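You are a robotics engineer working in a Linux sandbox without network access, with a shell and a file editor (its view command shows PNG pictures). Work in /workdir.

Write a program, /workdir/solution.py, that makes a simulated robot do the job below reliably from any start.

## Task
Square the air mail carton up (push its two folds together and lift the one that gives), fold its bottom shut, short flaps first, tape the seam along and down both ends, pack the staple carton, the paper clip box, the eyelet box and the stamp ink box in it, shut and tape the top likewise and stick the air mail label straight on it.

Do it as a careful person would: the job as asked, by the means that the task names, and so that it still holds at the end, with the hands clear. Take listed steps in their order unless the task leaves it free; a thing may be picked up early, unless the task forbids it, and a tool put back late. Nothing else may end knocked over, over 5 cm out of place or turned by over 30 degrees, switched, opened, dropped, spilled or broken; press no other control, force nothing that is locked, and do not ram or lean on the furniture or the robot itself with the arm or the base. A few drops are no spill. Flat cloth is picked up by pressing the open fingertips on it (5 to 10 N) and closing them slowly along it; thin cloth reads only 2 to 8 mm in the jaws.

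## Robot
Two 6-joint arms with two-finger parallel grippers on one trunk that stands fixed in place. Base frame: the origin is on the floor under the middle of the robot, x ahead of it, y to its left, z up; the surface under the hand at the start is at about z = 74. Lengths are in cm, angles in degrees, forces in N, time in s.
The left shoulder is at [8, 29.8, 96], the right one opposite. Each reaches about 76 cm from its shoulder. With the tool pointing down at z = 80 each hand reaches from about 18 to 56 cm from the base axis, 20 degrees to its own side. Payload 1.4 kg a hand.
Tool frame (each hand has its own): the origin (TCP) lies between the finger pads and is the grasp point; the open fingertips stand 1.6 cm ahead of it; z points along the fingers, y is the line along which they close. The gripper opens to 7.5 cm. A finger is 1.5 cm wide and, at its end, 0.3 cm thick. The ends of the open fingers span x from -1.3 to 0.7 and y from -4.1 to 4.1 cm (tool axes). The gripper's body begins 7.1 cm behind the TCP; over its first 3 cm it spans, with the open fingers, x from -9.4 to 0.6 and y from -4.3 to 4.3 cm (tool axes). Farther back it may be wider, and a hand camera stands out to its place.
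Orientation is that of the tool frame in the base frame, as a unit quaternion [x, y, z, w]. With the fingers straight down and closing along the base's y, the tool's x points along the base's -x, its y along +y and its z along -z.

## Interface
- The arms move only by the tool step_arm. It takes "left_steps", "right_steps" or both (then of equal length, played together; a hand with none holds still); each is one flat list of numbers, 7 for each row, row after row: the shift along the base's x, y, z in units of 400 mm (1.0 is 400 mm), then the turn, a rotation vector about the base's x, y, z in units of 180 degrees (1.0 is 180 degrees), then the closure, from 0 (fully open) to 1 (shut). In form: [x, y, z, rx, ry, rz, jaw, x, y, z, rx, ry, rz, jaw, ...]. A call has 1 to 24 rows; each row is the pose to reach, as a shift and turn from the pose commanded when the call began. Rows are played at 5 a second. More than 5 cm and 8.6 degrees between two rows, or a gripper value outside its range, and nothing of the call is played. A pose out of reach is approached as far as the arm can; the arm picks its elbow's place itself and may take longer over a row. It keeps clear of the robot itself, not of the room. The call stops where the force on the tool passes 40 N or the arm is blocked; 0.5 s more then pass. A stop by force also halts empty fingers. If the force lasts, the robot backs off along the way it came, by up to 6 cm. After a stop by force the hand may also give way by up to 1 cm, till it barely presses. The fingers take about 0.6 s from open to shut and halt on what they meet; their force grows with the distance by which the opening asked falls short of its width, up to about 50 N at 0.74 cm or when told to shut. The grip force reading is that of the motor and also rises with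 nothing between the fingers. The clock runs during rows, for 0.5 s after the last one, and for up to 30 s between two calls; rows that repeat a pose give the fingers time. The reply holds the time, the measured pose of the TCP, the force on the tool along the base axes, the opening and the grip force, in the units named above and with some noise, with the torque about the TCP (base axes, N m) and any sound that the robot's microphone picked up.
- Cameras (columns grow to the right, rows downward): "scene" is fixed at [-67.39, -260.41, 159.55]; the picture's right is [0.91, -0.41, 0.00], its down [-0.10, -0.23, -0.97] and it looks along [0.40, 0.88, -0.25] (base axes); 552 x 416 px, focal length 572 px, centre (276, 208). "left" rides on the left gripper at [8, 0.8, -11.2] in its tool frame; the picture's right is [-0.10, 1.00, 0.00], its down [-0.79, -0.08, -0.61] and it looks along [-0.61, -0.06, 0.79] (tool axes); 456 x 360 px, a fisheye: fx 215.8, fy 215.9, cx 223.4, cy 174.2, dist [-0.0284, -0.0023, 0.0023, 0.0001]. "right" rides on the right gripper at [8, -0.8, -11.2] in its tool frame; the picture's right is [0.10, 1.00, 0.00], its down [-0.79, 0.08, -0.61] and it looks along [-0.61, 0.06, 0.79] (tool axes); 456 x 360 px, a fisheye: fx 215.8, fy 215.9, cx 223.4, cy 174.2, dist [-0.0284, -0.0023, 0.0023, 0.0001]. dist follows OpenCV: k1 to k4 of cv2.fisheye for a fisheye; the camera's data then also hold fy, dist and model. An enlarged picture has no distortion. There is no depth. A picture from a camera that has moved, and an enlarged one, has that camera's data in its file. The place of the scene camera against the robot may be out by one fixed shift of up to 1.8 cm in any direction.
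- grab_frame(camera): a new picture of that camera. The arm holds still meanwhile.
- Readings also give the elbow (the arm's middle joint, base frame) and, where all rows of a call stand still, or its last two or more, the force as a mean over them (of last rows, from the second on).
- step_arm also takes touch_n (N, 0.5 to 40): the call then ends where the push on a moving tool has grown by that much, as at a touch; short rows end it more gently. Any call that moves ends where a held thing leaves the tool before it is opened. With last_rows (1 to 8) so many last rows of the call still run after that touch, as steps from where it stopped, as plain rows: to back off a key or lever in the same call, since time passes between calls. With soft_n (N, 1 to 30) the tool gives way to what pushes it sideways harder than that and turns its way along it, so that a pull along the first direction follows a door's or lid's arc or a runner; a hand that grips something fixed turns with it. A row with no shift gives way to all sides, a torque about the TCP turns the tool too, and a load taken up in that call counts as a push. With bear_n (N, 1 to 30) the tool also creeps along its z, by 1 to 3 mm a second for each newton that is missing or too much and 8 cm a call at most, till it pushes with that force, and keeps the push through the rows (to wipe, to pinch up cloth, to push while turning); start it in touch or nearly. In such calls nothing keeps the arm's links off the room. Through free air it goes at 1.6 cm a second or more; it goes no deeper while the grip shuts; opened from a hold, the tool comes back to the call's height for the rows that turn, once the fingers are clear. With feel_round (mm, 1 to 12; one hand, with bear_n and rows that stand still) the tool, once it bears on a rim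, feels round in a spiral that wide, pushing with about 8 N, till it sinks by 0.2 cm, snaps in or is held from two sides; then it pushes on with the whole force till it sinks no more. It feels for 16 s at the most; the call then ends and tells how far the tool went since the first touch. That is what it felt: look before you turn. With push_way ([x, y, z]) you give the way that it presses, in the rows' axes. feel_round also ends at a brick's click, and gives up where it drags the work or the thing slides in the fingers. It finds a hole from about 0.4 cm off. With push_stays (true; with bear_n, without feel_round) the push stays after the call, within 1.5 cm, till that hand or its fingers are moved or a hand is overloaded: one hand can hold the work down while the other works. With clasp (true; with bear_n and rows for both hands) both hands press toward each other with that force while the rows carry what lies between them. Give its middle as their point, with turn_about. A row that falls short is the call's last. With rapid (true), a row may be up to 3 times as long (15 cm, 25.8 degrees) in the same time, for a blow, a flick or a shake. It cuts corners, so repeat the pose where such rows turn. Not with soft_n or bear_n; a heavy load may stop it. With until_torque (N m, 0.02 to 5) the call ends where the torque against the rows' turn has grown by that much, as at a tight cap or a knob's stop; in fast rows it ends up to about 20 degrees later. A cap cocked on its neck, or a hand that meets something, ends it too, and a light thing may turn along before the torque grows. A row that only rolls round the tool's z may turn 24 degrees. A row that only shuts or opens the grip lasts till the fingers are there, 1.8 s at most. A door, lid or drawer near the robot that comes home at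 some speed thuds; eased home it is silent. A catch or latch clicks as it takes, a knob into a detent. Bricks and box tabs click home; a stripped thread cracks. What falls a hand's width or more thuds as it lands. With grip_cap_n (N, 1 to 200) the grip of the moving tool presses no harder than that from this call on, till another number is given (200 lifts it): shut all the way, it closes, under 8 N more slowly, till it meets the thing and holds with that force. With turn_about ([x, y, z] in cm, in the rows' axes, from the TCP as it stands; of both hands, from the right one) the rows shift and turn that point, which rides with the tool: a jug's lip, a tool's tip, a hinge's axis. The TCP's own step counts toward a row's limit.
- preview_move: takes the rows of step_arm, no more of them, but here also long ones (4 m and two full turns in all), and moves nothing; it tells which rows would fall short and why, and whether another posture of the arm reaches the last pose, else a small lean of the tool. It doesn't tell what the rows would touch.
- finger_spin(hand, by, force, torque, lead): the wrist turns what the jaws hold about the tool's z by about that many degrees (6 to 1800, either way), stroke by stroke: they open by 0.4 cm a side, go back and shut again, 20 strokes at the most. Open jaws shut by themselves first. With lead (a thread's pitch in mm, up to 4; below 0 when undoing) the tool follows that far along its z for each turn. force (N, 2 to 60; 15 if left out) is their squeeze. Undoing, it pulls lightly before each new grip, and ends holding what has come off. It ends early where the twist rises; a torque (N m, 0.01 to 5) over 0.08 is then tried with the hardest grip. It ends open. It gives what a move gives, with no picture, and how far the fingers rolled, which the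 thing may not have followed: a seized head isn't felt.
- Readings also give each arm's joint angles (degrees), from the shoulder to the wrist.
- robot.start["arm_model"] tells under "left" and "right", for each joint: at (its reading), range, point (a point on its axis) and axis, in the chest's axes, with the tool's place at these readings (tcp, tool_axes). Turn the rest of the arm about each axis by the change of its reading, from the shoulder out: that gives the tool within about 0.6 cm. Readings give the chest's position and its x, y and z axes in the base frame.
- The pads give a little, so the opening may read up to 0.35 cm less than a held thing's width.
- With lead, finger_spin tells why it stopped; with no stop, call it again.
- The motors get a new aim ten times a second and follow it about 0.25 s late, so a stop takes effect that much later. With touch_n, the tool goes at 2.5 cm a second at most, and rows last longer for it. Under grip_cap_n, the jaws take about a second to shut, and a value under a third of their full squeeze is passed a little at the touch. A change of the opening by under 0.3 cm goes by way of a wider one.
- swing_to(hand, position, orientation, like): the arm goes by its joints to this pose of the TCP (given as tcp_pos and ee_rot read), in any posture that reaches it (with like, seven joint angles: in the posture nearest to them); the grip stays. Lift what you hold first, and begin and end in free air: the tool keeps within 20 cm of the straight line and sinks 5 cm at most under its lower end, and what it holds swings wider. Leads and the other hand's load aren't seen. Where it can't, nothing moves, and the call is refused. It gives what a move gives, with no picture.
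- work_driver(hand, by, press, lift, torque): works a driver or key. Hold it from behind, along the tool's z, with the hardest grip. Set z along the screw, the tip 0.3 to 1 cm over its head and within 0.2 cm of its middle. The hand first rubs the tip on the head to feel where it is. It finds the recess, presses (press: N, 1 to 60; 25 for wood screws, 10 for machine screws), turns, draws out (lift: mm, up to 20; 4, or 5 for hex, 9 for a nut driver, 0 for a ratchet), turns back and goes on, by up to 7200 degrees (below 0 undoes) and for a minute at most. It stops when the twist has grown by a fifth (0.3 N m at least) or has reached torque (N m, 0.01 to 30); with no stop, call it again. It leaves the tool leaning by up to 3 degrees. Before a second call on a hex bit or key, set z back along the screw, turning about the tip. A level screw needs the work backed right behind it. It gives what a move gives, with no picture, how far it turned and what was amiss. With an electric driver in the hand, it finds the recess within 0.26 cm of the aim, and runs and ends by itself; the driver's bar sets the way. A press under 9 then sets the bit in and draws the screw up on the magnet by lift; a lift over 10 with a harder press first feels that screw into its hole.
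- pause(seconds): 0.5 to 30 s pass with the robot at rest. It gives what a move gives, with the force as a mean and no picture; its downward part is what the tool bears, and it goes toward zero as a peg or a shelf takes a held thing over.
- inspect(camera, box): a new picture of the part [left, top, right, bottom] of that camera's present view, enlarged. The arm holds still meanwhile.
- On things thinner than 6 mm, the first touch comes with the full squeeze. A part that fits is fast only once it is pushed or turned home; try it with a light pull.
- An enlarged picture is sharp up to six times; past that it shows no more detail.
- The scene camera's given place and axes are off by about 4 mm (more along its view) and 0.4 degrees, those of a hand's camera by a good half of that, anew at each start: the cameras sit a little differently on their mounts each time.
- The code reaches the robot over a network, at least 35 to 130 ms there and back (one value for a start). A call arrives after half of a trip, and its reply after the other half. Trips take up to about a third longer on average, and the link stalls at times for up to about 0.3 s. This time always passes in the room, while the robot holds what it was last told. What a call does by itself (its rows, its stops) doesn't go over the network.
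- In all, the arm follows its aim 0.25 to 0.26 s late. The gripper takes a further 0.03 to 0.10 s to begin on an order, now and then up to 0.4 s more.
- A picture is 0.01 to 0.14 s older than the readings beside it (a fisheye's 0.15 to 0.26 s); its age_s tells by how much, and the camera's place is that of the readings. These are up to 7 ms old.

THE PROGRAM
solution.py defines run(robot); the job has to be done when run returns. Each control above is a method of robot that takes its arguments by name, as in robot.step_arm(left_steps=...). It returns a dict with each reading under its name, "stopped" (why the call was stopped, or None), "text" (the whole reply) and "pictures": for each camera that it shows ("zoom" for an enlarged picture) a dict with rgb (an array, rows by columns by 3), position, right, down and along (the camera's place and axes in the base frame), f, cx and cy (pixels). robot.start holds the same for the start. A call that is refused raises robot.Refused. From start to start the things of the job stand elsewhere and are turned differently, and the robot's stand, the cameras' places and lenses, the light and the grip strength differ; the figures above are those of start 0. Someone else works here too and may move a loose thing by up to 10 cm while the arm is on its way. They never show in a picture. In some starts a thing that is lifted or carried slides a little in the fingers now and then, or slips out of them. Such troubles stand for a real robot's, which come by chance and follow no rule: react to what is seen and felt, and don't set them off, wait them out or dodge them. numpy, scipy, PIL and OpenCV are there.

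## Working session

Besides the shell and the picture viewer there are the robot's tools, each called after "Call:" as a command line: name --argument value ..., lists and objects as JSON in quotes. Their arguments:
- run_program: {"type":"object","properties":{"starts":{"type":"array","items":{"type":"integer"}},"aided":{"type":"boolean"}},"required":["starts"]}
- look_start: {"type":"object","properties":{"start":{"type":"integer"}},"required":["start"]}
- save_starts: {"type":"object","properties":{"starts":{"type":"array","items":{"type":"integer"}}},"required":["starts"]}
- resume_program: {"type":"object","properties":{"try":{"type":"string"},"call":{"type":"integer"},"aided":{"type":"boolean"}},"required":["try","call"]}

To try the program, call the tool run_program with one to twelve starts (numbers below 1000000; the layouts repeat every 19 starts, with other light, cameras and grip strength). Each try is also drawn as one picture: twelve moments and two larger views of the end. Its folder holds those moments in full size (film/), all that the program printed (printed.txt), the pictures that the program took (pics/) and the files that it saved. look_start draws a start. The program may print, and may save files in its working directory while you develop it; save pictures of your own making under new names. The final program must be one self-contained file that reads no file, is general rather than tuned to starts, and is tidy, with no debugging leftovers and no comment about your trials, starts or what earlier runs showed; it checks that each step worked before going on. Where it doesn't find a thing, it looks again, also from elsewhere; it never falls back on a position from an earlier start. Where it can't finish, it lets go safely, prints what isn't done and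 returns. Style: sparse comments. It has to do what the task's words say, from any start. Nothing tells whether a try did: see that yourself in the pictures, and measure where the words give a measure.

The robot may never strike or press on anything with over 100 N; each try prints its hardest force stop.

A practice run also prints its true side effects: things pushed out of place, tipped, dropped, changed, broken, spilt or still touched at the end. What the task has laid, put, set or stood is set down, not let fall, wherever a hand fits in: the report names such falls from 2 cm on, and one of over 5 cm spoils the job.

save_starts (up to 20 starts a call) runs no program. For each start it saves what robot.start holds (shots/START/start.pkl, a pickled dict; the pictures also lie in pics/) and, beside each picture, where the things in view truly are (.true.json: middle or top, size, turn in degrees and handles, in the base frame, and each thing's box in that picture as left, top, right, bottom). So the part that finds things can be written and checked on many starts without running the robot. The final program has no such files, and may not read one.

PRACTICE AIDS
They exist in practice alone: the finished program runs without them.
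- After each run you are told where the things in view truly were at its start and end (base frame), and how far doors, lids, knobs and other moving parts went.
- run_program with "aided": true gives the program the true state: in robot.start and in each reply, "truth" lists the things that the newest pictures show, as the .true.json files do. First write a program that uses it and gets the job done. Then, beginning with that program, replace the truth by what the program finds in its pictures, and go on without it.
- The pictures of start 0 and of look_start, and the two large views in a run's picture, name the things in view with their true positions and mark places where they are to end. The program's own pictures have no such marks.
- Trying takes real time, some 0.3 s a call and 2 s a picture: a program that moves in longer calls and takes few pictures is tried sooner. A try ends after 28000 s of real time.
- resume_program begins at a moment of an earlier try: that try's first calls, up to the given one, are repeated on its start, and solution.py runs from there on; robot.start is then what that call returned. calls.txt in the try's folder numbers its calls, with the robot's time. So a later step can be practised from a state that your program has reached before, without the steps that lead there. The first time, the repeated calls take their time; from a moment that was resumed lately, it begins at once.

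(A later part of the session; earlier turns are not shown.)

Call:
run_program --starts '[29,30,31,32,33,34,35,36,37]' --aided true

```text
start 29: the program ran to its end; ended at 38 s after 28 calls; force stops 0; side effects: none; picture: runs/044_start29/film.png
truly, at the start (base frame, cm): air mail carton middle [48.7, 8.9, 74.2], turned -88.0 degrees; staple carton middle [39.1, 47.4, 75.5], turned 79.0 degrees; air mail carton inside top [44.2, 8.7, 81.3], turned -88.0 degrees; paper clip box middle [68.4, 43.1, 75.2], turned 77.0 degrees; eyelet box middle [53.2, 24.2, 75.4], turned 16.0 degrees; stamp ink box middle [54.7, 52.5, 75.7], turned -79.0 degrees; air mail label middle [63.5, -40.0, 81.5], turned -90.0 degrees; air mail carton back bottom flap middle [40.6, -5.4, 75.1], turned to 0.0 degrees (shut 90.0, open 0.0); air mail carton right bottom flap middle [41.1, -8.9, 74.4], turned to -0.0 degrees (shut 90.0, open 0.0); air mail carton front bottom flap middle [40.1, 8.6, 74.2], turned to 0.0 degrees (shut 90.0, open 0.0); air mail carton back wall middle [49.2, -5.1, 75.1], turned to 178.0 degrees (shut 90.0, open 0.0); air mail carton left bottom flap middle [40.3, 12.1, 74.8], turned to 0.0 degrees (shut 90.0, open 0.0); air mail carton right wall middle [49.3, -8.6, 74.4], turned to 2.0 degrees (shut 90.0, open 0.0); air mail carton left wall middle [48.6, 12.4, 74.8], turned to 2.0 degrees (shut 90.0, open 0.0); air mail carton back top flap middle [57.8, -4.8, 75.1], turned to 0.0 degrees (shut 90.0, open 0.0); blue tape gun middle [49.9, -26.6, 76.9], turned 10.0 degrees
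truly, at the end (base frame, cm): staple carton middle [39.1, 47.4, 75.5], turned 79.0 degrees; air mail carton inside top [44.2, 8.7, 81.3], turned -88.0 degrees; paper clip box middle [68.4, 43.1, 75.2], turned 77.0 degrees; eyelet box middle [53.2, 24.2, 75.4], turned 16.0 degrees; stamp ink box middle [54.7, 52.5, 75.7], turned -79.0 degrees; air mail label middle [63.5, -40.0, 81.5], turned -90.0 degrees; blue tape gun middle [49.9, -26.6, 76.9], turned 10.0 degrees; air mail carton left bottom flap middle [40.3, 12.1, 74.8], turned to 0.0 degrees (shut 90.0, open 0.0); air mail carton right bottom flap middle [41.1, -8.9, 74.4], turned to -0.0 degrees (shut 90.0, open 0.0); air mail carton front bottom flap middle [40.1, 8.6, 74.2], turned to 0.0 degrees (shut 90.0, open 0.0); air mail carton left wall middle [48.6, 12.4, 74.8], turned to 2.0 degrees (shut 90.0, open 0.0); air mail carton back bottom flap middle [40.6, -5.4, 75.1], turned to 0.0 degrees (shut 90.0, open 0.0); air mail carton right wall middle [49.3, -8.6, 74.4], turned to 2.0 degrees (shut 90.0, open 0.0)
truly, parts that move: air mail carton back bottom flap turns from 90 (shut) to 0 (open) degrees: 0 at the start, 0 to 0 on the way, 0 at the end; air mail carton right bottom flap turns from 90 (shut) to 0 (open) degrees: -0 at the start, -0 to -0 on the way, -0 at the end; air mail carton front bottom flap turns from 90 (shut) to 0 (open) degrees: 0 at the start, 0 to 0 on the way, 0 at the end; air mail carton back wall turns from 90 (shut) to 0 (open) degrees: 178 at the start, 178 to 178 on the way, 178 at the end; air mail carton left bottom flap turns from 90 (shut) to 0 (open) degrees: 0 at the start, 0 to 0 on the way, 0 at the end; air mail carton right wall turns from 90 (shut) to 0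 (open) degrees: 2 at the start, 2 to 2 on the way, 2 at the end; air mail carton left wall turns from 90 (shut) to 0 (open) degrees: 2 at the start, 2 to 2 on the way, 2 at the end; air mail carton back top flap turns from 90 (shut) to 0 (open) degrees: 0 at the start, 0 to 0 on the way, 0 at the end

start 30: the program ran to its end; ended at 38 s after 28 calls; force stops 0; side effects: none; picture: runs/044_start30/film.png
truly, at the start (base frame, cm): air mail carton middle [30.0, 2.0, 74.2], turned -90.0 degrees; staple carton middle [47.4, 2.3, 75.5], turned -126.0 degrees; air mail carton inside top [25.5, 2.0, 81.3], turned -90.0 degrees; paper clip box middle [47.0, 25.0, 75.2], turned -135.0 degrees; eyelet box middle [40.4, 40.7, 75.4], turned -15.0 degrees; stamp ink box middle [51.2, 14.0, 75.7], turned 94.0 degrees; air mail label middle [43.5, -50.0, 81.5], turned -90.0 degrees; air mail carton back wall middle [30.0, -12.0, 75.1], turned to 178.0 degrees (shut 90.0, open 0.0); air mail carton back top flap middle [38.6, -12.0, 75.1], turned to 0.0 degrees (shut 90.0, open 0.0); air mail carton back bottom flap middle [21.4, -12.0, 75.1], turned to 0.0 degrees (shut 90.0, open 0.0); air mail carton front top flap middle [38.6, 2.0, 74.2], turned to 0.0 degrees (shut 90.0, open 0.0); air mail carton left wall middle [30.0, 5.5, 74.8], turned to 2.0 degrees (shut 90.0, open 0.0); air mail carton left top flap middle [38.2, 5.5, 74.8], turned to 0.0 degrees (shut 90.0, open 0.0); air mail carton front bottom flap middle [21.4, 2.0, 74.2], turned to 0.0 degrees (shut 90.0, open 0.0); air mail carton left bottom flap middle [21.8, 5.5, 74.8], turned to 0.0 degrees (shut 90.0, open 0.0); blue tape gun middle [29.9, -36.6, 76.9], turned 10.0 degrees
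truly, at the end (base frame, cm): air mail carton middle [30.0, 2.0, 74.2], turned -90.0 degrees; staple carton middle [47.4, 2.3, 75.5], turned -126.0 degrees; air mail carton inside top [25.5, 2.0, 81.3], turned -90.0 degrees; paper clip box middle [47.0, 25.0, 75.2], turned -135.0 degrees; eyelet box middle [40.4, 40.7, 75.4], turned -15.0 degrees; stamp ink box middle [51.2, 14.0, 75.7], turned 94.0 degrees; air mail label middle [43.5, -50.0, 81.5], turned -90.0 degrees; blue tape gun middle [29.9, -36.6, 76.9], turned 10.0 degrees; label feeder middle [46.1, -50.0, 77.7], turned -90.0 degrees; air mail carton right wall middle [30.0, -15.5, 74.4], turned to 2.0 degrees (shut 90.0, open 0.0); air mail carton right bottom flap middle [21.8, -15.5, 74.4], turned to -0.0 degrees (shut 90.0, open 0.0); air mail carton back wall middle [30.0, -12.0, 75.1], turned to 178.0 degrees (shut 90.0, open 0.0); air mail carton back bottom flap middle [21.4, -12.0, 75.1], turned to 0.0 degrees (shut 90.0, open 0.0); air mail carton back top flap middle [38.6, -12.0, 75.1], turned to 0.0 degrees (shut 90.0, open 0.0); air mail carton left wall middle [30.0, 5.5, 74.8], turned to 2.0 degrees (shut 90.0, open 0.0); air mail carton left bottom flap middle [21.8, 5.5, 74.8], turned to 0.0 degrees (shut 90.0, open 0.0)
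truly, parts that move: air mail carton back wall turns from 90 (shut) to 0 (open) degrees: 178 at the start, 178 to 178 on the way, 178 at the end; air mail carton back top flap turns from 90 (shut) to 0 (open) degrees: 0 at the start, 0 to 0 on the way, 0 at the end; air mail carton back bottom flap turns from 90 (shut) to 0 (open) degrees: 0 at the start, 0 to 0 on the way, 0 at the end; air mail carton front top flap turns from 90 (shut) to 0 (open) degrees: 0 at the start, 0 to 0 on the way, 0 at the end; air mail carton left wall turns from 90 (shut) to 0 (open) degrees: 2 at the start, 2 to 2 on the way, 2 at the end; air mail carton left top flap turns from 90 (shut) to 0 (open) degrees: 0 at the start, 0 to 0 on the way, 0 at the end; air mail carton front bottom flap turns from 90 (shut) to 0 (open) degrees: 0 at the start, 0 to 0 on the way, 0 at the end; air mail carton left bottom flap turns from 90 (shut) to 0 (open) degrees: 0 at the start, 0 to 0 on the way, 0 at the end

start 31: the program ran to its end; ended at 39 s after 28 calls; force stops 0; side effects: none; picture: runs/044_start31/film.png
truly, at the start (base frame, cm): staple carton middle [25.3, 45.2, 75.5], turned 171.0 degrees; air mail carton inside top [35.5, 12.0, 81.3], turned -90.0 degrees; paper clip box middle [31.0, 32.6, 75.2], turned -9.0 degrees; eyelet box middle [39.8, 26.4, 75.4], turned 95.0 degrees; stamp ink box middle [58.0, 14.7, 75.7], turned -166.0 degrees; air mail label middle [53.5, -40.0, 81.5], turned -90.0 degrees; air mail carton back bottom flap middle [31.4, -2.0, 75.1], turned to 0.0 degrees (shut 90.0, open 0.0); air mail carton right bottom flap middle [31.8, -5.5, 74.4], turned to -0.0 degrees (shut 90.0, open 0.0); air mail carton left wall middle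 [40.0, 15.5, 74.8], turned to 2.0 degrees (shut 90.0, open 0.0); air mail carton left bottom flap middle [31.8, 15.5, 74.8], turned to 0.0 degrees (shut 90.0, open 0.0); air mail carton back wall middle [40.0, -2.0, 75.1], turned to 178.0 degrees (shut 90.0, open 0.0); air mail carton right wall middle [40.0, -5.5, 74.4], turned to 2.0 degrees (shut 90.0, open 0.0); air mail carton front bottom flap middle [31.4, 12.0, 74.2], turned to 0.0 degrees (shut 90.0, open 0.0); air mail carton left top flap middle [48.2, 15.5, 74.8], turned to 0.0 degrees (shut 90.0, open 0.0); air mail carton front top flap middle [48.6, 12.0, 74.2], turned to 0.0 degrees (shut 90.0, open 0.0); air mail carton back top flap middle [48.6, -2.0, 75.1], turned to 0.0 degrees (shut 90.0, open 0.0)
truly, at the end (base frame, cm): staple carton middle [25.3, 45.2, 75.5], turned 171.0 degrees; air mail carton inside top [35.5, 12.0, 81.3], turned -90.0 degrees; paper clip box middle [31.0, 32.6, 75.2], turned -9.0 degrees; eyelet box middle [39.8, 26.4, 75.4], turned 95.0 degrees; stamp ink box middle [58.0, 14.7, 75.7], turned -166.0 degrees; air mail label middle [53.5, -40.0, 81.5], turned -90.0 degrees; blue tape gun middle [39.9, -26.6, 76.9], turned 10.0 degrees; air mail carton left bottom flap middle [31.8, 15.5, 74.8], turned to 0.0 degrees (shut 90.0, open 0.0); air mail carton left wall middle [40.0, 15.5, 74.8], turned to 2.0 degrees (shut 90.0, open 0.0); air mail carton front bottom flap middle [31.4, 12.0, 74.2], turned to 0.0 degrees (shut 90.0, open 0.0); label feeder middle [56.1, -40.0, 77.7], turned -90.0 degrees; air mail carton left top flap middle [48.2, 15.5, 74.8], turned to 0.0 degrees (shut 90.0, open 0.0); air mail carton right bottom flap middle [31.8, -5.5, 74.4], turned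 to -0.0 degrees (shut 90.0, open 0.0); air mail carton front top flap middle [48.6, 12.0, 74.2], turned to 0.0 degrees (shut 90.0, open 0.0); air mail carton right wall middle [40.0, -5.5, 74.4], turned to 2.0 degrees (shut 90.0, open 0.0); air mail carton back bottom flap middle [31.4, -2.0, 75.1], turned to 0.0 degrees (shut 90.0, open 0.0)
truly, parts that move: air mail carton back bottom flap turns from 90 (shut) to 0 (open) degrees: 0 at the start, 0 to 0 on the way, 0 at the end; air mail carton right bottom flap turns from 90 (shut) to 0 (open) degrees: -0 at the start, -0 to -0 on the way, -0 at the end; air mail carton left wall turns from 90 (shut) to 0 (open) degrees: 2 at the start, 2 to 2 on the way, 2 at the end; air mail carton left bottom flap turns from 90 (shut) to 0 (open) degrees: 0 at the start, 0 to 0 on the way, 0 at the end; air mail carton back wall turns from 90 (shut) to 0 (open) degrees: 178 at the start, 178 to 178 on the way, 178 at the end; air mail carton right wall turns from 90 (shut) to 0 (open) degrees: 2 at the start, 2 to 2 on the way, 2 at the end; air mail carton front bottom flap turns from 90 (shut) to 0 (open) degrees: 0 at the start, 0 to 0 on the way, 0 at the end; air mail carton left top flap turns from 90 (shut) to 0 (open) degrees: 0 at the start, 0 to 0 on the way, 0 at the end

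start 32: the program ran to its end; ended at 41 s after 28 calls; force stops 0; side effects: none; picture: runs/044_start32/film.png
truly, at the start (base frame, cm): staple carton middle [24.4, 31.7, 75.5], turned 136.0 degrees; air mail carton inside top [34.6, 13.9, 81.3], turned -129.0 degrees; paper clip box middle [43.9, 41.5, 75.2], turned 27.0 degrees; eyelet box middle [41.8, 29.4, 75.4], turned -91.0 degrees; stamp ink box middle [54.7, 22.1, 75.7], turned 177.0 degrees; air mail label middle [56.9, -44.9, 81.5], turned -74.0 degrees; air mail carton back wall middle [29.2, 0.2, 75.1], turned to 178.0 degrees (shut 90.0, open 0.0); air mail carton right wall middle [26.9, -2.5, 74.4], turned to 2.0 degrees (shut 90.0, open 0.0); air mail carton back bottom flap middle [22.5, 5.7, 75.1], turned to 0.0 degrees (shut 90.0, open 0.0); air mail carton right bottom flap middle [20.6, 2.7, 74.4], turned to -0.0 degrees (shut 90.0, open 0.0); air mail carton back top flap middle [35.8, -5.3, 75.1], turned to 0.0 degrees (shut 90.0, open 0.0); air mail carton right top flap middle [33.3, -7.7, 74.4], turned to -0.0 degrees (shut 90.0, open 0.0); air mail carton left bottom flap middle [33.9, 19.0, 74.8], turned to 0.0 degrees (shut 90.0, open 0.0); air mail carton front bottom flap middle [31.4, 16.5, 74.2], turned to 0.0 degrees (shut 90.0, open 0.0); air mail carton front top flap middle [44.7, 5.5, 74.2], turned to 0.0 degrees (shut 90.0, open 0.0); air mail carton left wall middle [40.3, 13.7, 74.8], turned to 2.0 degrees (shut 90.0, open 0.0)
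truly, at the end (base frame, cm): staple carton middle [24.4, 31.7, 75.5], turned 136.0 degrees; air mail carton inside top [34.6, 13.9, 81.3], turned -129.0 degrees; paper clip box middle [43.9, 41.5, 75.2], turned 27.0 degrees; eyelet box middle [41.8, 29.4, 75.4], turned -91.0 degrees; stamp ink box middle [54.7, 22.1, 75.7], turned 177.0 degrees; air mail label middle [56.9, -44.9, 81.5], turned -74.0 degrees; blue tape gun middle [34.9, -40.0, 76.9], turned 0.0 degrees; air mail carton left bottom flap middle [33.9, 19.0, 74.8], turned to 0.0 degrees (shut 90.0, open 0.0); air mail carton front bottom flap middle [31.4, 16.5, 74.2], turned to 0.0 degrees (shut 90.0, open 0.0); air mail carton left wall middle [40.3, 13.7, 74.8], turned to 2.0 degrees (shut 90.0, open 0.0); air mail carton right top flap middle [33.3, -7.7, 74.4], turned to -0.0 degrees (shut 90.0, open 0.0); air mail carton back bottom flap middle [22.5, 5.7, 75.1], turned to 0.0 degrees (shut 90.0, open 0.0); label feeder middle [59.4, -44.2, 77.7], turned -74.0 degrees; air mail carton back top flap middle [35.8, -5.3, 75.1], turned to 0.0 degrees (shut 90.0, open 0.0); air mail carton left top flap middle [46.6, 8.5, 74.8], turned to 0.0 degrees (shut 90.0, open 0.0); air mail carton right wall middle [26.9, -2.5, 74.4], turned to 2.0 degrees (shut 90.0, open 0.0)
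truly, parts that move: air mail carton back wall turns from 90 (shut) to 0 (open) degrees: 178 at the start, 178 to 178 on the way, 178 at the end; air mail carton right wall turns from 90 (shut) to 0 (open) degrees: 2 at the start, 2 to 2 on the way, 2 at the end; air mail carton back bottom flap turns from 90 (shut) to 0 (open) degrees: 0 at the start, 0 to 0 on the way, 0 at the end; air mail carton right bottom flap turns from 90 (shut) to 0 (open) degrees: -0 at the start, -0 to -0 on the way, -0 at the end; air mail carton back top flap turns from 90 (shut) to 0 (open) degrees: 0 at the start, 0 to 0 on the way, 0 at the end; air mail carton right top flap turns from 90 (shut) to 0 (open) degrees: -0 at the start, -0 to -0 on the way, -0 at the end; air mail carton left bottom flap turns from 90 (shut) to 0 (open) degrees: 0 at the start, 0 to 0 on the way, 0 at the end; air mail carton front bottom flap turns from 90 (shut) to 0 (open) degrees: 0 at the start, 0 to 0 on the way, 0 at the end

start 33: the program ran to its end; ended at 41 s after 28 calls; force stops 0; side effects: none; picture: runs/044_start33/film.png
truly, at the start (base frame, cm): air mail carton middle [40.5, 12.9, 74.2], turned 9.0 degrees; staple carton middle [40.3, 33.8, 75.5], turned 138.0 degrees; air mail carton inside top [41.2, 8.5, 81.3], turned 9.0 degrees; paper clip box middle [47.9, 49.9, 75.2], turned -19.0 degrees; eyelet box middle [57.3, 40.4, 75.4], turned 151.0 degrees; stamp ink box middle [68.6, 34.4, 75.7], turned -130.0 degrees; air mail label middle [69.7, -32.7, 81.5], turned -111.0 degrees; air mail carton left top flap middle [35.7, 20.5, 74.8], turned to 0.0 degrees (shut 90.0, open 0.0); air mail carton left bottom flap middle [38.3, 4.2, 74.8], turned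 to 0.0 degrees (shut 90.0, open 0.0); air mail carton front top flap middle [39.1, 21.5, 74.2], turned to 0.0 degrees (shut 90.0, open 0.0); air mail carton front bottom flap middle [41.8, 4.4, 74.2], turned to 0.0 degrees (shut 90.0, open 0.0); air mail carton left wall middle [37.0, 12.4, 74.8], turned to 2.0 degrees (shut 90.0, open 0.0); air mail carton back top flap middle [52.9, 23.6, 75.1], turned to 0.0 degrees (shut 90.0, open 0.0); air mail carton back wall middle [54.3, 15.1, 75.1], turned to 178.0 degrees (shut 90.0, open 0.0); air mail carton back bottom flap middle [55.6, 6.6, 75.1], turned to 0.0 degrees (shut 90.0, open 0.0); blue tape gun middle [47.0, -25.4, 76.9], turned 3.0 degrees
truly, at the end (base frame, cm): air mail carton middle [40.5, 12.9, 74.2], turned 9.0 degrees; staple carton middle [40.3, 33.8, 75.5], turned 138.0 degrees; air mail carton inside top [41.2, 8.5, 81.3], turned 9.0 degrees; paper clip box middle [47.9, 49.9, 75.2], turned -19.0 degrees; eyelet box middle [57.3, 40.4, 75.4], turned 151.0 degrees; stamp ink box middle [68.6, 34.4, 75.7], turned -130.0 degrees; air mail label middle [69.7, -32.7, 81.5], turned -111.0 degrees; air mail carton left top flap middle [35.7, 20.5, 74.8], turned to 0.0 degrees (shut 90.0, open 0.0); air mail carton front top flap middle [39.1, 21.5, 74.2], turned to 0.0 degrees (shut 90.0, open 0.0); blue tape gun middle [47.0, -25.4, 76.9], turned 3.0 degrees; air mail carton left wall middle [37.0, 12.4, 74.8], turned to 2.0 degrees (shut 90.0, open 0.0); air mail carton back top flap middle [52.9, 23.6, 75.1], turned to 0.0 degrees (shut 90.0, open 0.0); air mail carton left bottom flap middle [38.3, 4.2, 74.8], turned to 0.0 degrees (shut 90.0, open 0.0); air mail carton back wall middle [54.3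, 15.1, 75.1], turned to 178.0 degrees (shut 90.0, open 0.0); air mail carton front bottom flap middle [41.8, 4.4, 74.2], turned to 0.0 degrees (shut 90.0, open 0.0)
truly, parts that move: air mail carton left top flap turns from 90 (shut) to 0 (open) degrees: 0 at the start, 0 to 0 on the way, 0 at the end; air mail carton left bottom flap turns from 90 (shut) to 0 (open) degrees: 0 at the start, 0 to 0 on the way, 0 at the end; air mail carton front top flap turns from 90 (shut) to 0 (open) degrees: 0 at the start, 0 to 0 on the way, 0 at the end; air mail carton front bottom flap turns from 90 (shut) to 0 (open) degrees: 0 at the start, 0 to 0 on the way, 0 at the end; air mail carton left wall turns from 90 (shut) to 0 (open) degrees: 2 at the start, 2 to 2 on the way, 2 at the end; air mail carton back top flap turns from 90 (shut) to 0 (open) degrees: 0 at the start, 0 to 0 on the way, 0 at the end; air mail carton back wall turns from 90 (shut) to 0 (open) degrees: 178 at the start, 178 to 178 on the way, 178 at the end; air mail carton back bottom flap turns from 90 (shut) to 0 (open) degrees: 0 at the start, 0 to 0 on the way, 0 at the end

start 34: the program ran to its end; ended at 39 s after 28 calls; force stops 0; side effects: none; picture: runs/044_start34/film.png
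truly, at the start (base frame, cm): air mail carton middle [36.2, 4.0, 74.2], turned -61.0 degrees; staple carton middle [55.2, 34.6, 75.5], turned 37.0 degrees; air mail carton inside top [32.3, 1.8, 81.3], turned -61.0 degrees; paper clip box middle [24.0, 30.7, 75.2], turned 117.0 degrees; eyelet box middle [34.9, 25.6, 75.4], turned -20.0 degrees; stamp ink box middle [41.9, 40.2, 75.7], turned 157.0 degrees; air mail label middle [41.8, -48.8, 81.5], turned -113.0 degrees; air mail carton front bottom flap middle [28.7, -0.2, 74.2], turned to 0.0 degrees (shut 90.0, open 0.0); air mail carton left bottom flap middle [27.3, 3.1, 74.8], turned to 0.0 degrees (shut 90.0, open 0.0); air mail carton back bottom flap middle [35.5, -12.4, 75.1], turned to 0.0 degrees (shut 90.0, open 0.0); air mail carton right bottom flap middle [37.5, -15.3, 74.4], turned to -0.0 degrees (shut 90.0, open 0.0); air mail carton left wall middle [34.5, 7.1, 74.8], turned to 2.0 degrees (shut 90.0, open 0.0); air mail carton back wall middle [43.0, -8.2, 75.1], turned to 178.0 degrees (shut 90.0, open 0.0); air mail carton left top flap middle [41.7, 11.1, 74.8], turned to 0.0 degrees (shut 90.0, open 0.0); air mail carton front top flap middle [43.7, 8.2, 74.2], turned to 0.0 degrees (shut 90.0, open 0.0); air mail carton back top flap middle [50.6, -4.0, 75.1], turned to 0.0 degrees (shut 90.0, open 0.0)
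truly, at the end (base frame, cm): air mail carton middle [36.2, 4.0, 74.2], turned -61.0 degrees; staple carton middle [55.2, 34.6, 75.5], turned 37.0 degrees; air mail carton inside top [32.3, 1.8, 81.3], turned -61.0 degrees; paper clip box middle [24.0, 30.7, 75.2], turned 117.0 degrees; eyelet box middle [34.9, 25.6, 75.4], turned -20.0 degrees; stamp ink box middle [41.9, 40.2, 75.7], turned 157.0 degrees; air mail label middle [41.8, -48.8, 81.5], turned -113.0 degrees; label feeder middle [44.2, -49.9, 77.7], turned -113.0 degrees; blue tape gun middle [46.0, -29.2, 76.9], turned 1.0 degrees; air mail carton right bottom flap middle [37.5, -15.3, 74.4], turned to -0.0 degrees (shut 90.0, open 0.0); air mail carton back bottom flap middle [35.5, -12.4, 75.1], turned to 0.0 degrees (shut 90.0, open 0.0); air mail carton left top flap middle [41.7, 11.1, 74.8], turned to 0.0 degrees (shut 90.0, open 0.0); air mail carton left wall middle [34.5, 7.1, 74.8], turned to 2.0 degrees (shut 90.0, open 0.0); air mail carton back wall middle [43.0, -8.2, 75.1], turned to 178.0 degrees (shut 90.0, open 0.0); air mail carton front top flap middle [43.7, 8.2, 74.2], turned to 0.0 degrees (shut 90.0, open 0.0); air mail carton left bottom flap middle [27.3, 3.1, 74.8], turned to 0.0 degrees (shut 90.0, open 0.0)
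truly, parts that move: air mail carton front bottom flap turns from 90 (shut) to 0 (open) degrees: 0 at the start, 0 to 0 on the way, 0 at the end; air mail carton left bottom flap turns from 90 (shut) to 0 (open) degrees: 0 at the start, 0 to 0 on the way, 0 at the end; air mail carton back bottom flap turns from 90 (shut) to 0 (open) degrees: 0 at the start, 0 to 0 on the way, 0 at the end; air mail carton right bottom flap turns from 90 (shut) to 0 (open) degrees: -0 at the start, -0 to -0 on the way, -0 at the end; air mail carton left wall turns from 90 (shut) to 0 (open) degrees: 2 at the start, 2 to 2 on the way, 2 at the end; air mail carton back wall turns from 90 (shut) to 0 (open) degrees: 178 at the start, 178 to 178 on the way, 178 at the end; air mail carton left top flap turns from 90 (shut) to 0 (open) degrees: 0 at the start, 0 to 0 on the way, 0 at the end; air mail carton front top flap turns from 90 (shut) to 0 (open) degrees: 0 at the start, 0 to 0 on the way, 0 at the end

start 35: the program ran to its end; ended at 39 s after 28 calls; force stops 0; side effects: none; picture: runs/044_start35/film.png
truly, at the start (base frame, cm): air mail carton middle [38.9, 4.5, 74.2], turned -80.0 degrees; staple carton middle [62.9, 28.4, 75.5], turned 180.0 degrees; air mail carton inside top [34.5, 3.7, 81.3], turned -80.0 degrees; paper clip box middle [49.2, 22.0, 75.2], turned 11.0 degrees; eyelet box middle [55.6, 40.8, 75.4], turned -86.0 degrees; stamp ink box middle [67.7, 17.1, 75.7], turned 90.0 degrees; air mail label middle [68.0, -34.3, 81.5], turned -63.0 degrees; air mail carton back bottom flap middle [33.0, -10.8, 75.1], turned to 0.0 degrees (shut 90.0, open 0.0); air mail carton right bottom flap middle [34.0, -14.2, 74.4], turned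 to -0.0 degrees (shut 90.0, open 0.0); air mail carton back wall middle [41.5, -9.3, 75.1], turned to 178.0 degrees (shut 90.0, open 0.0); air mail carton front bottom flap middle [30.4, 2.9, 74.2], turned to 0.0 degrees (shut 90.0, open 0.0); air mail carton left bottom flap middle [30.2, 6.5, 74.8], turned to 0.0 degrees (shut 90.0, open 0.0); air mail carton back top flap middle [50.0, -7.7, 75.1], turned to 0.0 degrees (shut 90.0, open 0.0); air mail carton left wall middle [38.3, 8.0, 74.8], turned to 2.0 degrees (shut 90.0, open 0.0); blue tape gun middle [43.6, -27.6, 76.9], turned 5.0 degrees; air mail carton front top flap middle [47.4, 6.1, 74.2], turned to 0.0 degrees (shut 90.0, open 0.0)
truly, at the end (base frame, cm): air mail carton middle [38.9, 4.5, 74.2], turned -80.0 degrees; staple carton middle [62.9, 28.4, 75.5], turned 180.0 degrees; air mail carton inside top [34.5, 3.7, 81.3], turned -80.0 degrees; paper clip box middle [49.2, 22.0, 75.2], turned 11.0 degrees; eyelet box middle [55.6, 40.8, 75.4], turned -86.0 degrees; stamp ink box middle [67.7, 17.1, 75.7], turned 90.0 degrees; air mail label middle [68.0, -34.3, 81.5], turned -63.0 degrees; blue tape gun middle [43.6, -27.6, 76.9], turned 5.0 degrees; air mail carton right bottom flap middle [34.0, -14.2, 74.4], turned to -0.0 degrees (shut 90.0, open 0.0); air mail carton back bottom flap middle [33.0, -10.8, 75.1], turned to 0.0 degrees (shut 90.0, open 0.0); air mail carton left bottom flap middle [30.2, 6.5, 74.8], turned to 0.0 degrees (shut 90.0, open 0.0); air mail carton back wall middle [41.5, -9.3, 75.1], turned to 178.0 degrees (shut 90.0, open 0.0); air mail carton left wall middle [38.3, 8.0, 74.8], turned to 2.0 degrees (shut 90.0, open 0.0); air mail carton left top flap middle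 [46.4, 9.5, 74.8], turned to 0.0 degrees (shut 90.0, open 0.0); air mail carton front bottom flap middle [30.4, 2.9, 74.2], turned to 0.0 degrees (shut 90.0, open 0.0); air mail carton back top flap middle [50.0, -7.7, 75.1], turned to 0.0 degrees (shut 90.0, open 0.0)
truly, parts that move: air mail carton back bottom flap turns from 90 (shut) to 0 (open) degrees: 0 at the start, 0 to 0 on the way, 0 at the end; air mail carton right bottom flap turns from 90 (shut) to 0 (open) degrees: -0 at the start, -0 to -0 on the way, -0 at the end; air mail carton back wall turns from 90 (shut) to 0 (open) degrees: 178 at the start, 178 to 178 on the way, 178 at the end; air mail carton front bottom flap turns from 90 (shut) to 0 (open) degrees: 0 at the start, 0 to 0 on the way, 0 at the end; air mail carton left bottom flap turns from 90 (shut) to 0 (open) degrees: 0 at the start, 0 to 0 on the way, 0 at the end; air mail carton back top flap turns from 90 (shut) to 0 (open) degrees: 0 at the start, 0 to 0 on the way, 0 at the end; air mail carton left wall turns from 90 (shut) to 0 (open) degrees: 2 at the start, 2 to 2 on the way, 2 at the end; air mail carton front top flap turns from 90 (shut) to 0 (open) degrees: 0 at the start, 0 to 0 on the way, 0 at the end

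start 36: the program ran to its end; ended at 40 s after 28 calls; force stops 0; side effects: none; picture: runs/044_start36/film.png
truly, at the start (base frame, cm): staple carton middle [30.2, 15.8, 75.5], turned 84.0 degrees; air mail carton inside top [48.5, -4.1, 81.3], turned 158.0 degrees; paper clip box middle [55.6, 34.3, 75.2], turned -170.0 degrees; eyelet box middle [42.1, 14.7, 75.4], turned -106.0 degrees; stamp ink box middle [38.2, 28.8, 75.7], turned -50.0 degrees; air mail label middle [52.9, -48.7, 81.5], turned -59.0 degrees; air mail carton back top flap middle [30.6, -10.9, 75.1], turned to 0.0 degrees (shut 90.0, open 0.0); air mail carton back wall middle [33.9, -3.0, 75.1], turned to 178.0 degrees (shut 90.0, open 0.0); air mail carton front top flap middle [43.5, -16.3, 74.2], turned to 0.0 degrees (shut 90.0, open 0.0); air mail carton left top flap middle [46.9, -17.2, 74.8], turned to 0.0 degrees (shut 90.0, open 0.0); blue tape gun middle [38.9, -30.4, 76.9], turned 4.0 degrees; air mail carton back bottom flap middle [37.1, 5.0, 75.1], turned to 0.0 degrees (shut 90.0, open 0.0); air mail carton left wall middle [50.1, -9.6, 74.8], turned to 2.0 degrees (shut 90.0, open 0.0); air mail carton front bottom flap middle [50.1, -0.3, 74.2], turned to 0.0 degrees (shut 90.0, open 0.0); air mail carton left bottom flap middle [53.2, -2.0, 74.8], turned to 0.0 degrees (shut 90.0, open 0.0)
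truly, at the end (base frame, cm): staple carton middle [30.2, 15.8, 75.5], turned 84.0 degrees; air mail carton inside top [48.5, -4.1, 81.3], turned 158.0 degrees; paper clip box middle [55.6, 34.3, 75.2], turned -170.0 degrees; eyelet box middle [42.1, 14.7, 75.4], turned -106.0 degrees; stamp ink box middle [38.2, 28.8, 75.7], turned -50.0 degrees; air mail label middle [52.9, -48.7, 81.5], turned -59.0 degrees; blue tape gun middle [38.9, -30.4, 76.9], turned 4.0 degrees; air mail carton back top flap middle [30.6, -10.9, 75.1], turned to 0.0 degrees (shut 90.0, open 0.0); air mail carton front top flap middle [43.5, -16.3, 74.2], turned to 0.0 degrees (shut 90.0, open 0.0); air mail carton left top flap middle [46.9, -17.2, 74.8], turned to 0.0 degrees (shut 90.0, open 0.0); air mail carton right top flap middle [27.5, -9.2, 74.4], turned to -0.0 degrees (shut 90.0, open 0.0); label feeder middle [55.1, -47.4, 77.7], turned -59.0 degrees; air mail carton right bottom flap middle [33.8, 6.0, 74.4], turned to -0.0 degrees (shut 90.0, open 0.0); air mail carton back bottom flap middle [37.1, 5.0, 75.1], turned to 0.0 degrees (shut 90.0, open 0.0); air mail carton back wall middle [33.9, -3.0, 75.1], turned to 178.0 degrees (shut 90.0, open 0.0); air mail carton left wall middle [50.1, -9.6, 74.8], turned to 2.0 degrees (shut 90.0, open 0.0)
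truly, parts that move: air mail carton back top flap turns from 90 (shut) to 0 (open) degrees: 0 at the start, 0 to 0 on the way, 0 at the end; air mail carton back wall turns from 90 (shut) to 0 (open) degrees: 178 at the start, 178 to 178 on the way, 178 at the end; air mail carton front top flap turns from 90 (shut) to 0 (open) degrees: 0 at the start, 0 to 0 on the way, 0 at the end; air mail carton left top flap turns from 90 (shut) to 0 (open) degrees: 0 at the start, 0 to 0 on the way, 0 at the end; air mail carton back bottom flap turns from 90 (shut) to 0 (open) degrees: 0 at the start, 0 to 0 on the way, 0 at the end; air mail carton left wall turns from 90 (shut) to 0 (open) degrees: 2 at the start, 2 to 2 on the way, 2 at the end; air mail carton front bottom flap turns from 90 (shut) to 0 (open) degrees: 0 at the start, 0 to 0 on the way, 0 at the end; air mail carton left bottom flap turns from 90 (shut) to 0 (open) degrees: 0 at the start, 0 to 0 on the way, 0 at the end

start 37: the program ran to its end; ended at 40 s after 28 calls; force stops 0; side effects: none; picture: runs/044_start37/film.png
truly, at the start (base frame, cm): air mail carton middle [35.6, 4.3, 74.2], turned -68.0 degrees; staple carton middle [43.1, 22.0, 75.5], turned 89.0 degrees; air mail carton inside top [31.5, 2.6, 81.3], turned -68.0 degrees; paper clip box middle [59.3, 27.5, 75.2], turned 130.0 degrees; eyelet box middle [54.3, 8.4, 75.4], turned 60.0 degrees; stamp ink box middle [58.7, 41.1, 75.7], turned -176.0 degrees; air mail label middle [49.0, -52.1, 81.5], turned -125.0 degrees; air mail carton back bottom flap middle [32.8, -11.9, 75.1], turned to 0.0 degrees (shut 90.0, open 0.0); air mail carton right bottom flap middle [34.5, -15.0, 74.4], turned to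 -0.0 degrees (shut 90.0, open 0.0); air mail carton back wall middle [40.8, -8.7, 75.1], turned to 178.0 degrees (shut 90.0, open 0.0); air mail carton right wall middle [42.2, -12.0, 74.4], turned to 2.0 degrees (shut 90.0, open 0.0); air mail carton front bottom flap middle [27.6, 1.1, 74.2], turned to 0.0 degrees (shut 90.0, open 0.0); air mail carton left bottom flap middle [26.7, 4.5, 74.8], turned to 0.0 degrees (shut 90.0, open 0.0); air mail carton back top flap middle [48.8, -5.5, 75.1], turned to 0.0 degrees (shut 90.0, open 0.0); air mail carton left wall middle [34.3, 7.5, 74.8], turned to 2.0 degrees (shut 90.0, open 0.0); air mail carton right top flap middle [49.8, -8.9, 74.4], turned to -0.0 degrees (shut 90.0, open 0.0)
truly, at the end (base frame, cm): air mail carton middle [35.6, 4.3, 74.2], turned -68.0 degrees; staple carton middle [43.1, 22.0, 75.5], turned 89.0 degrees; air mail carton inside top [31.5, 2.6, 81.3], turned -68.0 degrees; paper clip box middle [59.3, 27.5, 75.2], turned 130.0 degrees; eyelet box middle [54.3, 8.4, 75.4], turned 60.0 degrees; stamp ink box middle [58.7, 41.1, 75.7], turned -176.0 degrees; air mail label middle [49.0, -52.1, 81.5], turned -125.0 degrees; blue tape gun middle [48.8, -37.7, 76.9], turned -5.0 degrees; air mail carton right bottom flap middle [34.5, -15.0, 74.4], turned to -0.0 degrees (shut 90.0, open 0.0); air mail carton back bottom flap middle [32.8, -11.9, 75.1], turned to 0.0 degrees (shut 90.0, open 0.0); label feeder middle [51.1, -53.6, 77.7], turned -125.0 degrees; air mail carton right wall middle [42.2, -12.0, 74.4], turned to 2.0 degrees (shut 90.0, open 0.0); air mail carton left top flap middle [41.9, 10.6, 74.8], turned to 0.0 degrees (shut 90.0, open 0.0); air mail carton left wall middle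 [34.3, 7.5, 74.8], turned to 2.0 degrees (shut 90.0, open 0.0); air mail carton back wall middle [40.8, -8.7, 75.1], turned to 178.0 degrees (shut 90.0, open 0.0); air mail carton left bottom flap middle [26.7, 4.5, 74.8], turned to 0.0 degrees (shut 90.0, open 0.0)
truly, parts that move: air mail carton back bottom flap turns from 90 (shut) to 0 (open) degrees: 0 at the start, 0 to 0 on the way, 0 at the end; air mail carton right bottom flap turns from 90 (shut) to 0 (open) degrees: -0 at the start, -0 to -0 on the way, -0 at the end; air mail carton back wall turns from 90 (shut) to 0 (open) degrees: 178 at the start, 178 to 178 on the way, 178 at the end; air mail carton right wall turns from 90 (shut) to 0 (open) degrees: 2 at the start, 2 to 2 on the way, 2 at the end; air mail carton front bottom flap turns from 90 (shut) to 0 (open) degrees: 0 at the start, 0 to 0 on the way, 0 at the end; air mail carton left bottom flap turns from 90 (shut) to 0 (open) degrees: 0 at the start, 0 to 0 on the way, 0 at the end; air mail carton back top flap turns from 90 (shut) to 0 (open) degrees: 0 at the start, 0 to 0 on the way, 0 at the end; air mail carton left wall turns from 90 (shut) to 0 (open) degrees: 2 at the start, 2 to 2 on the way, 2 at the end
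```

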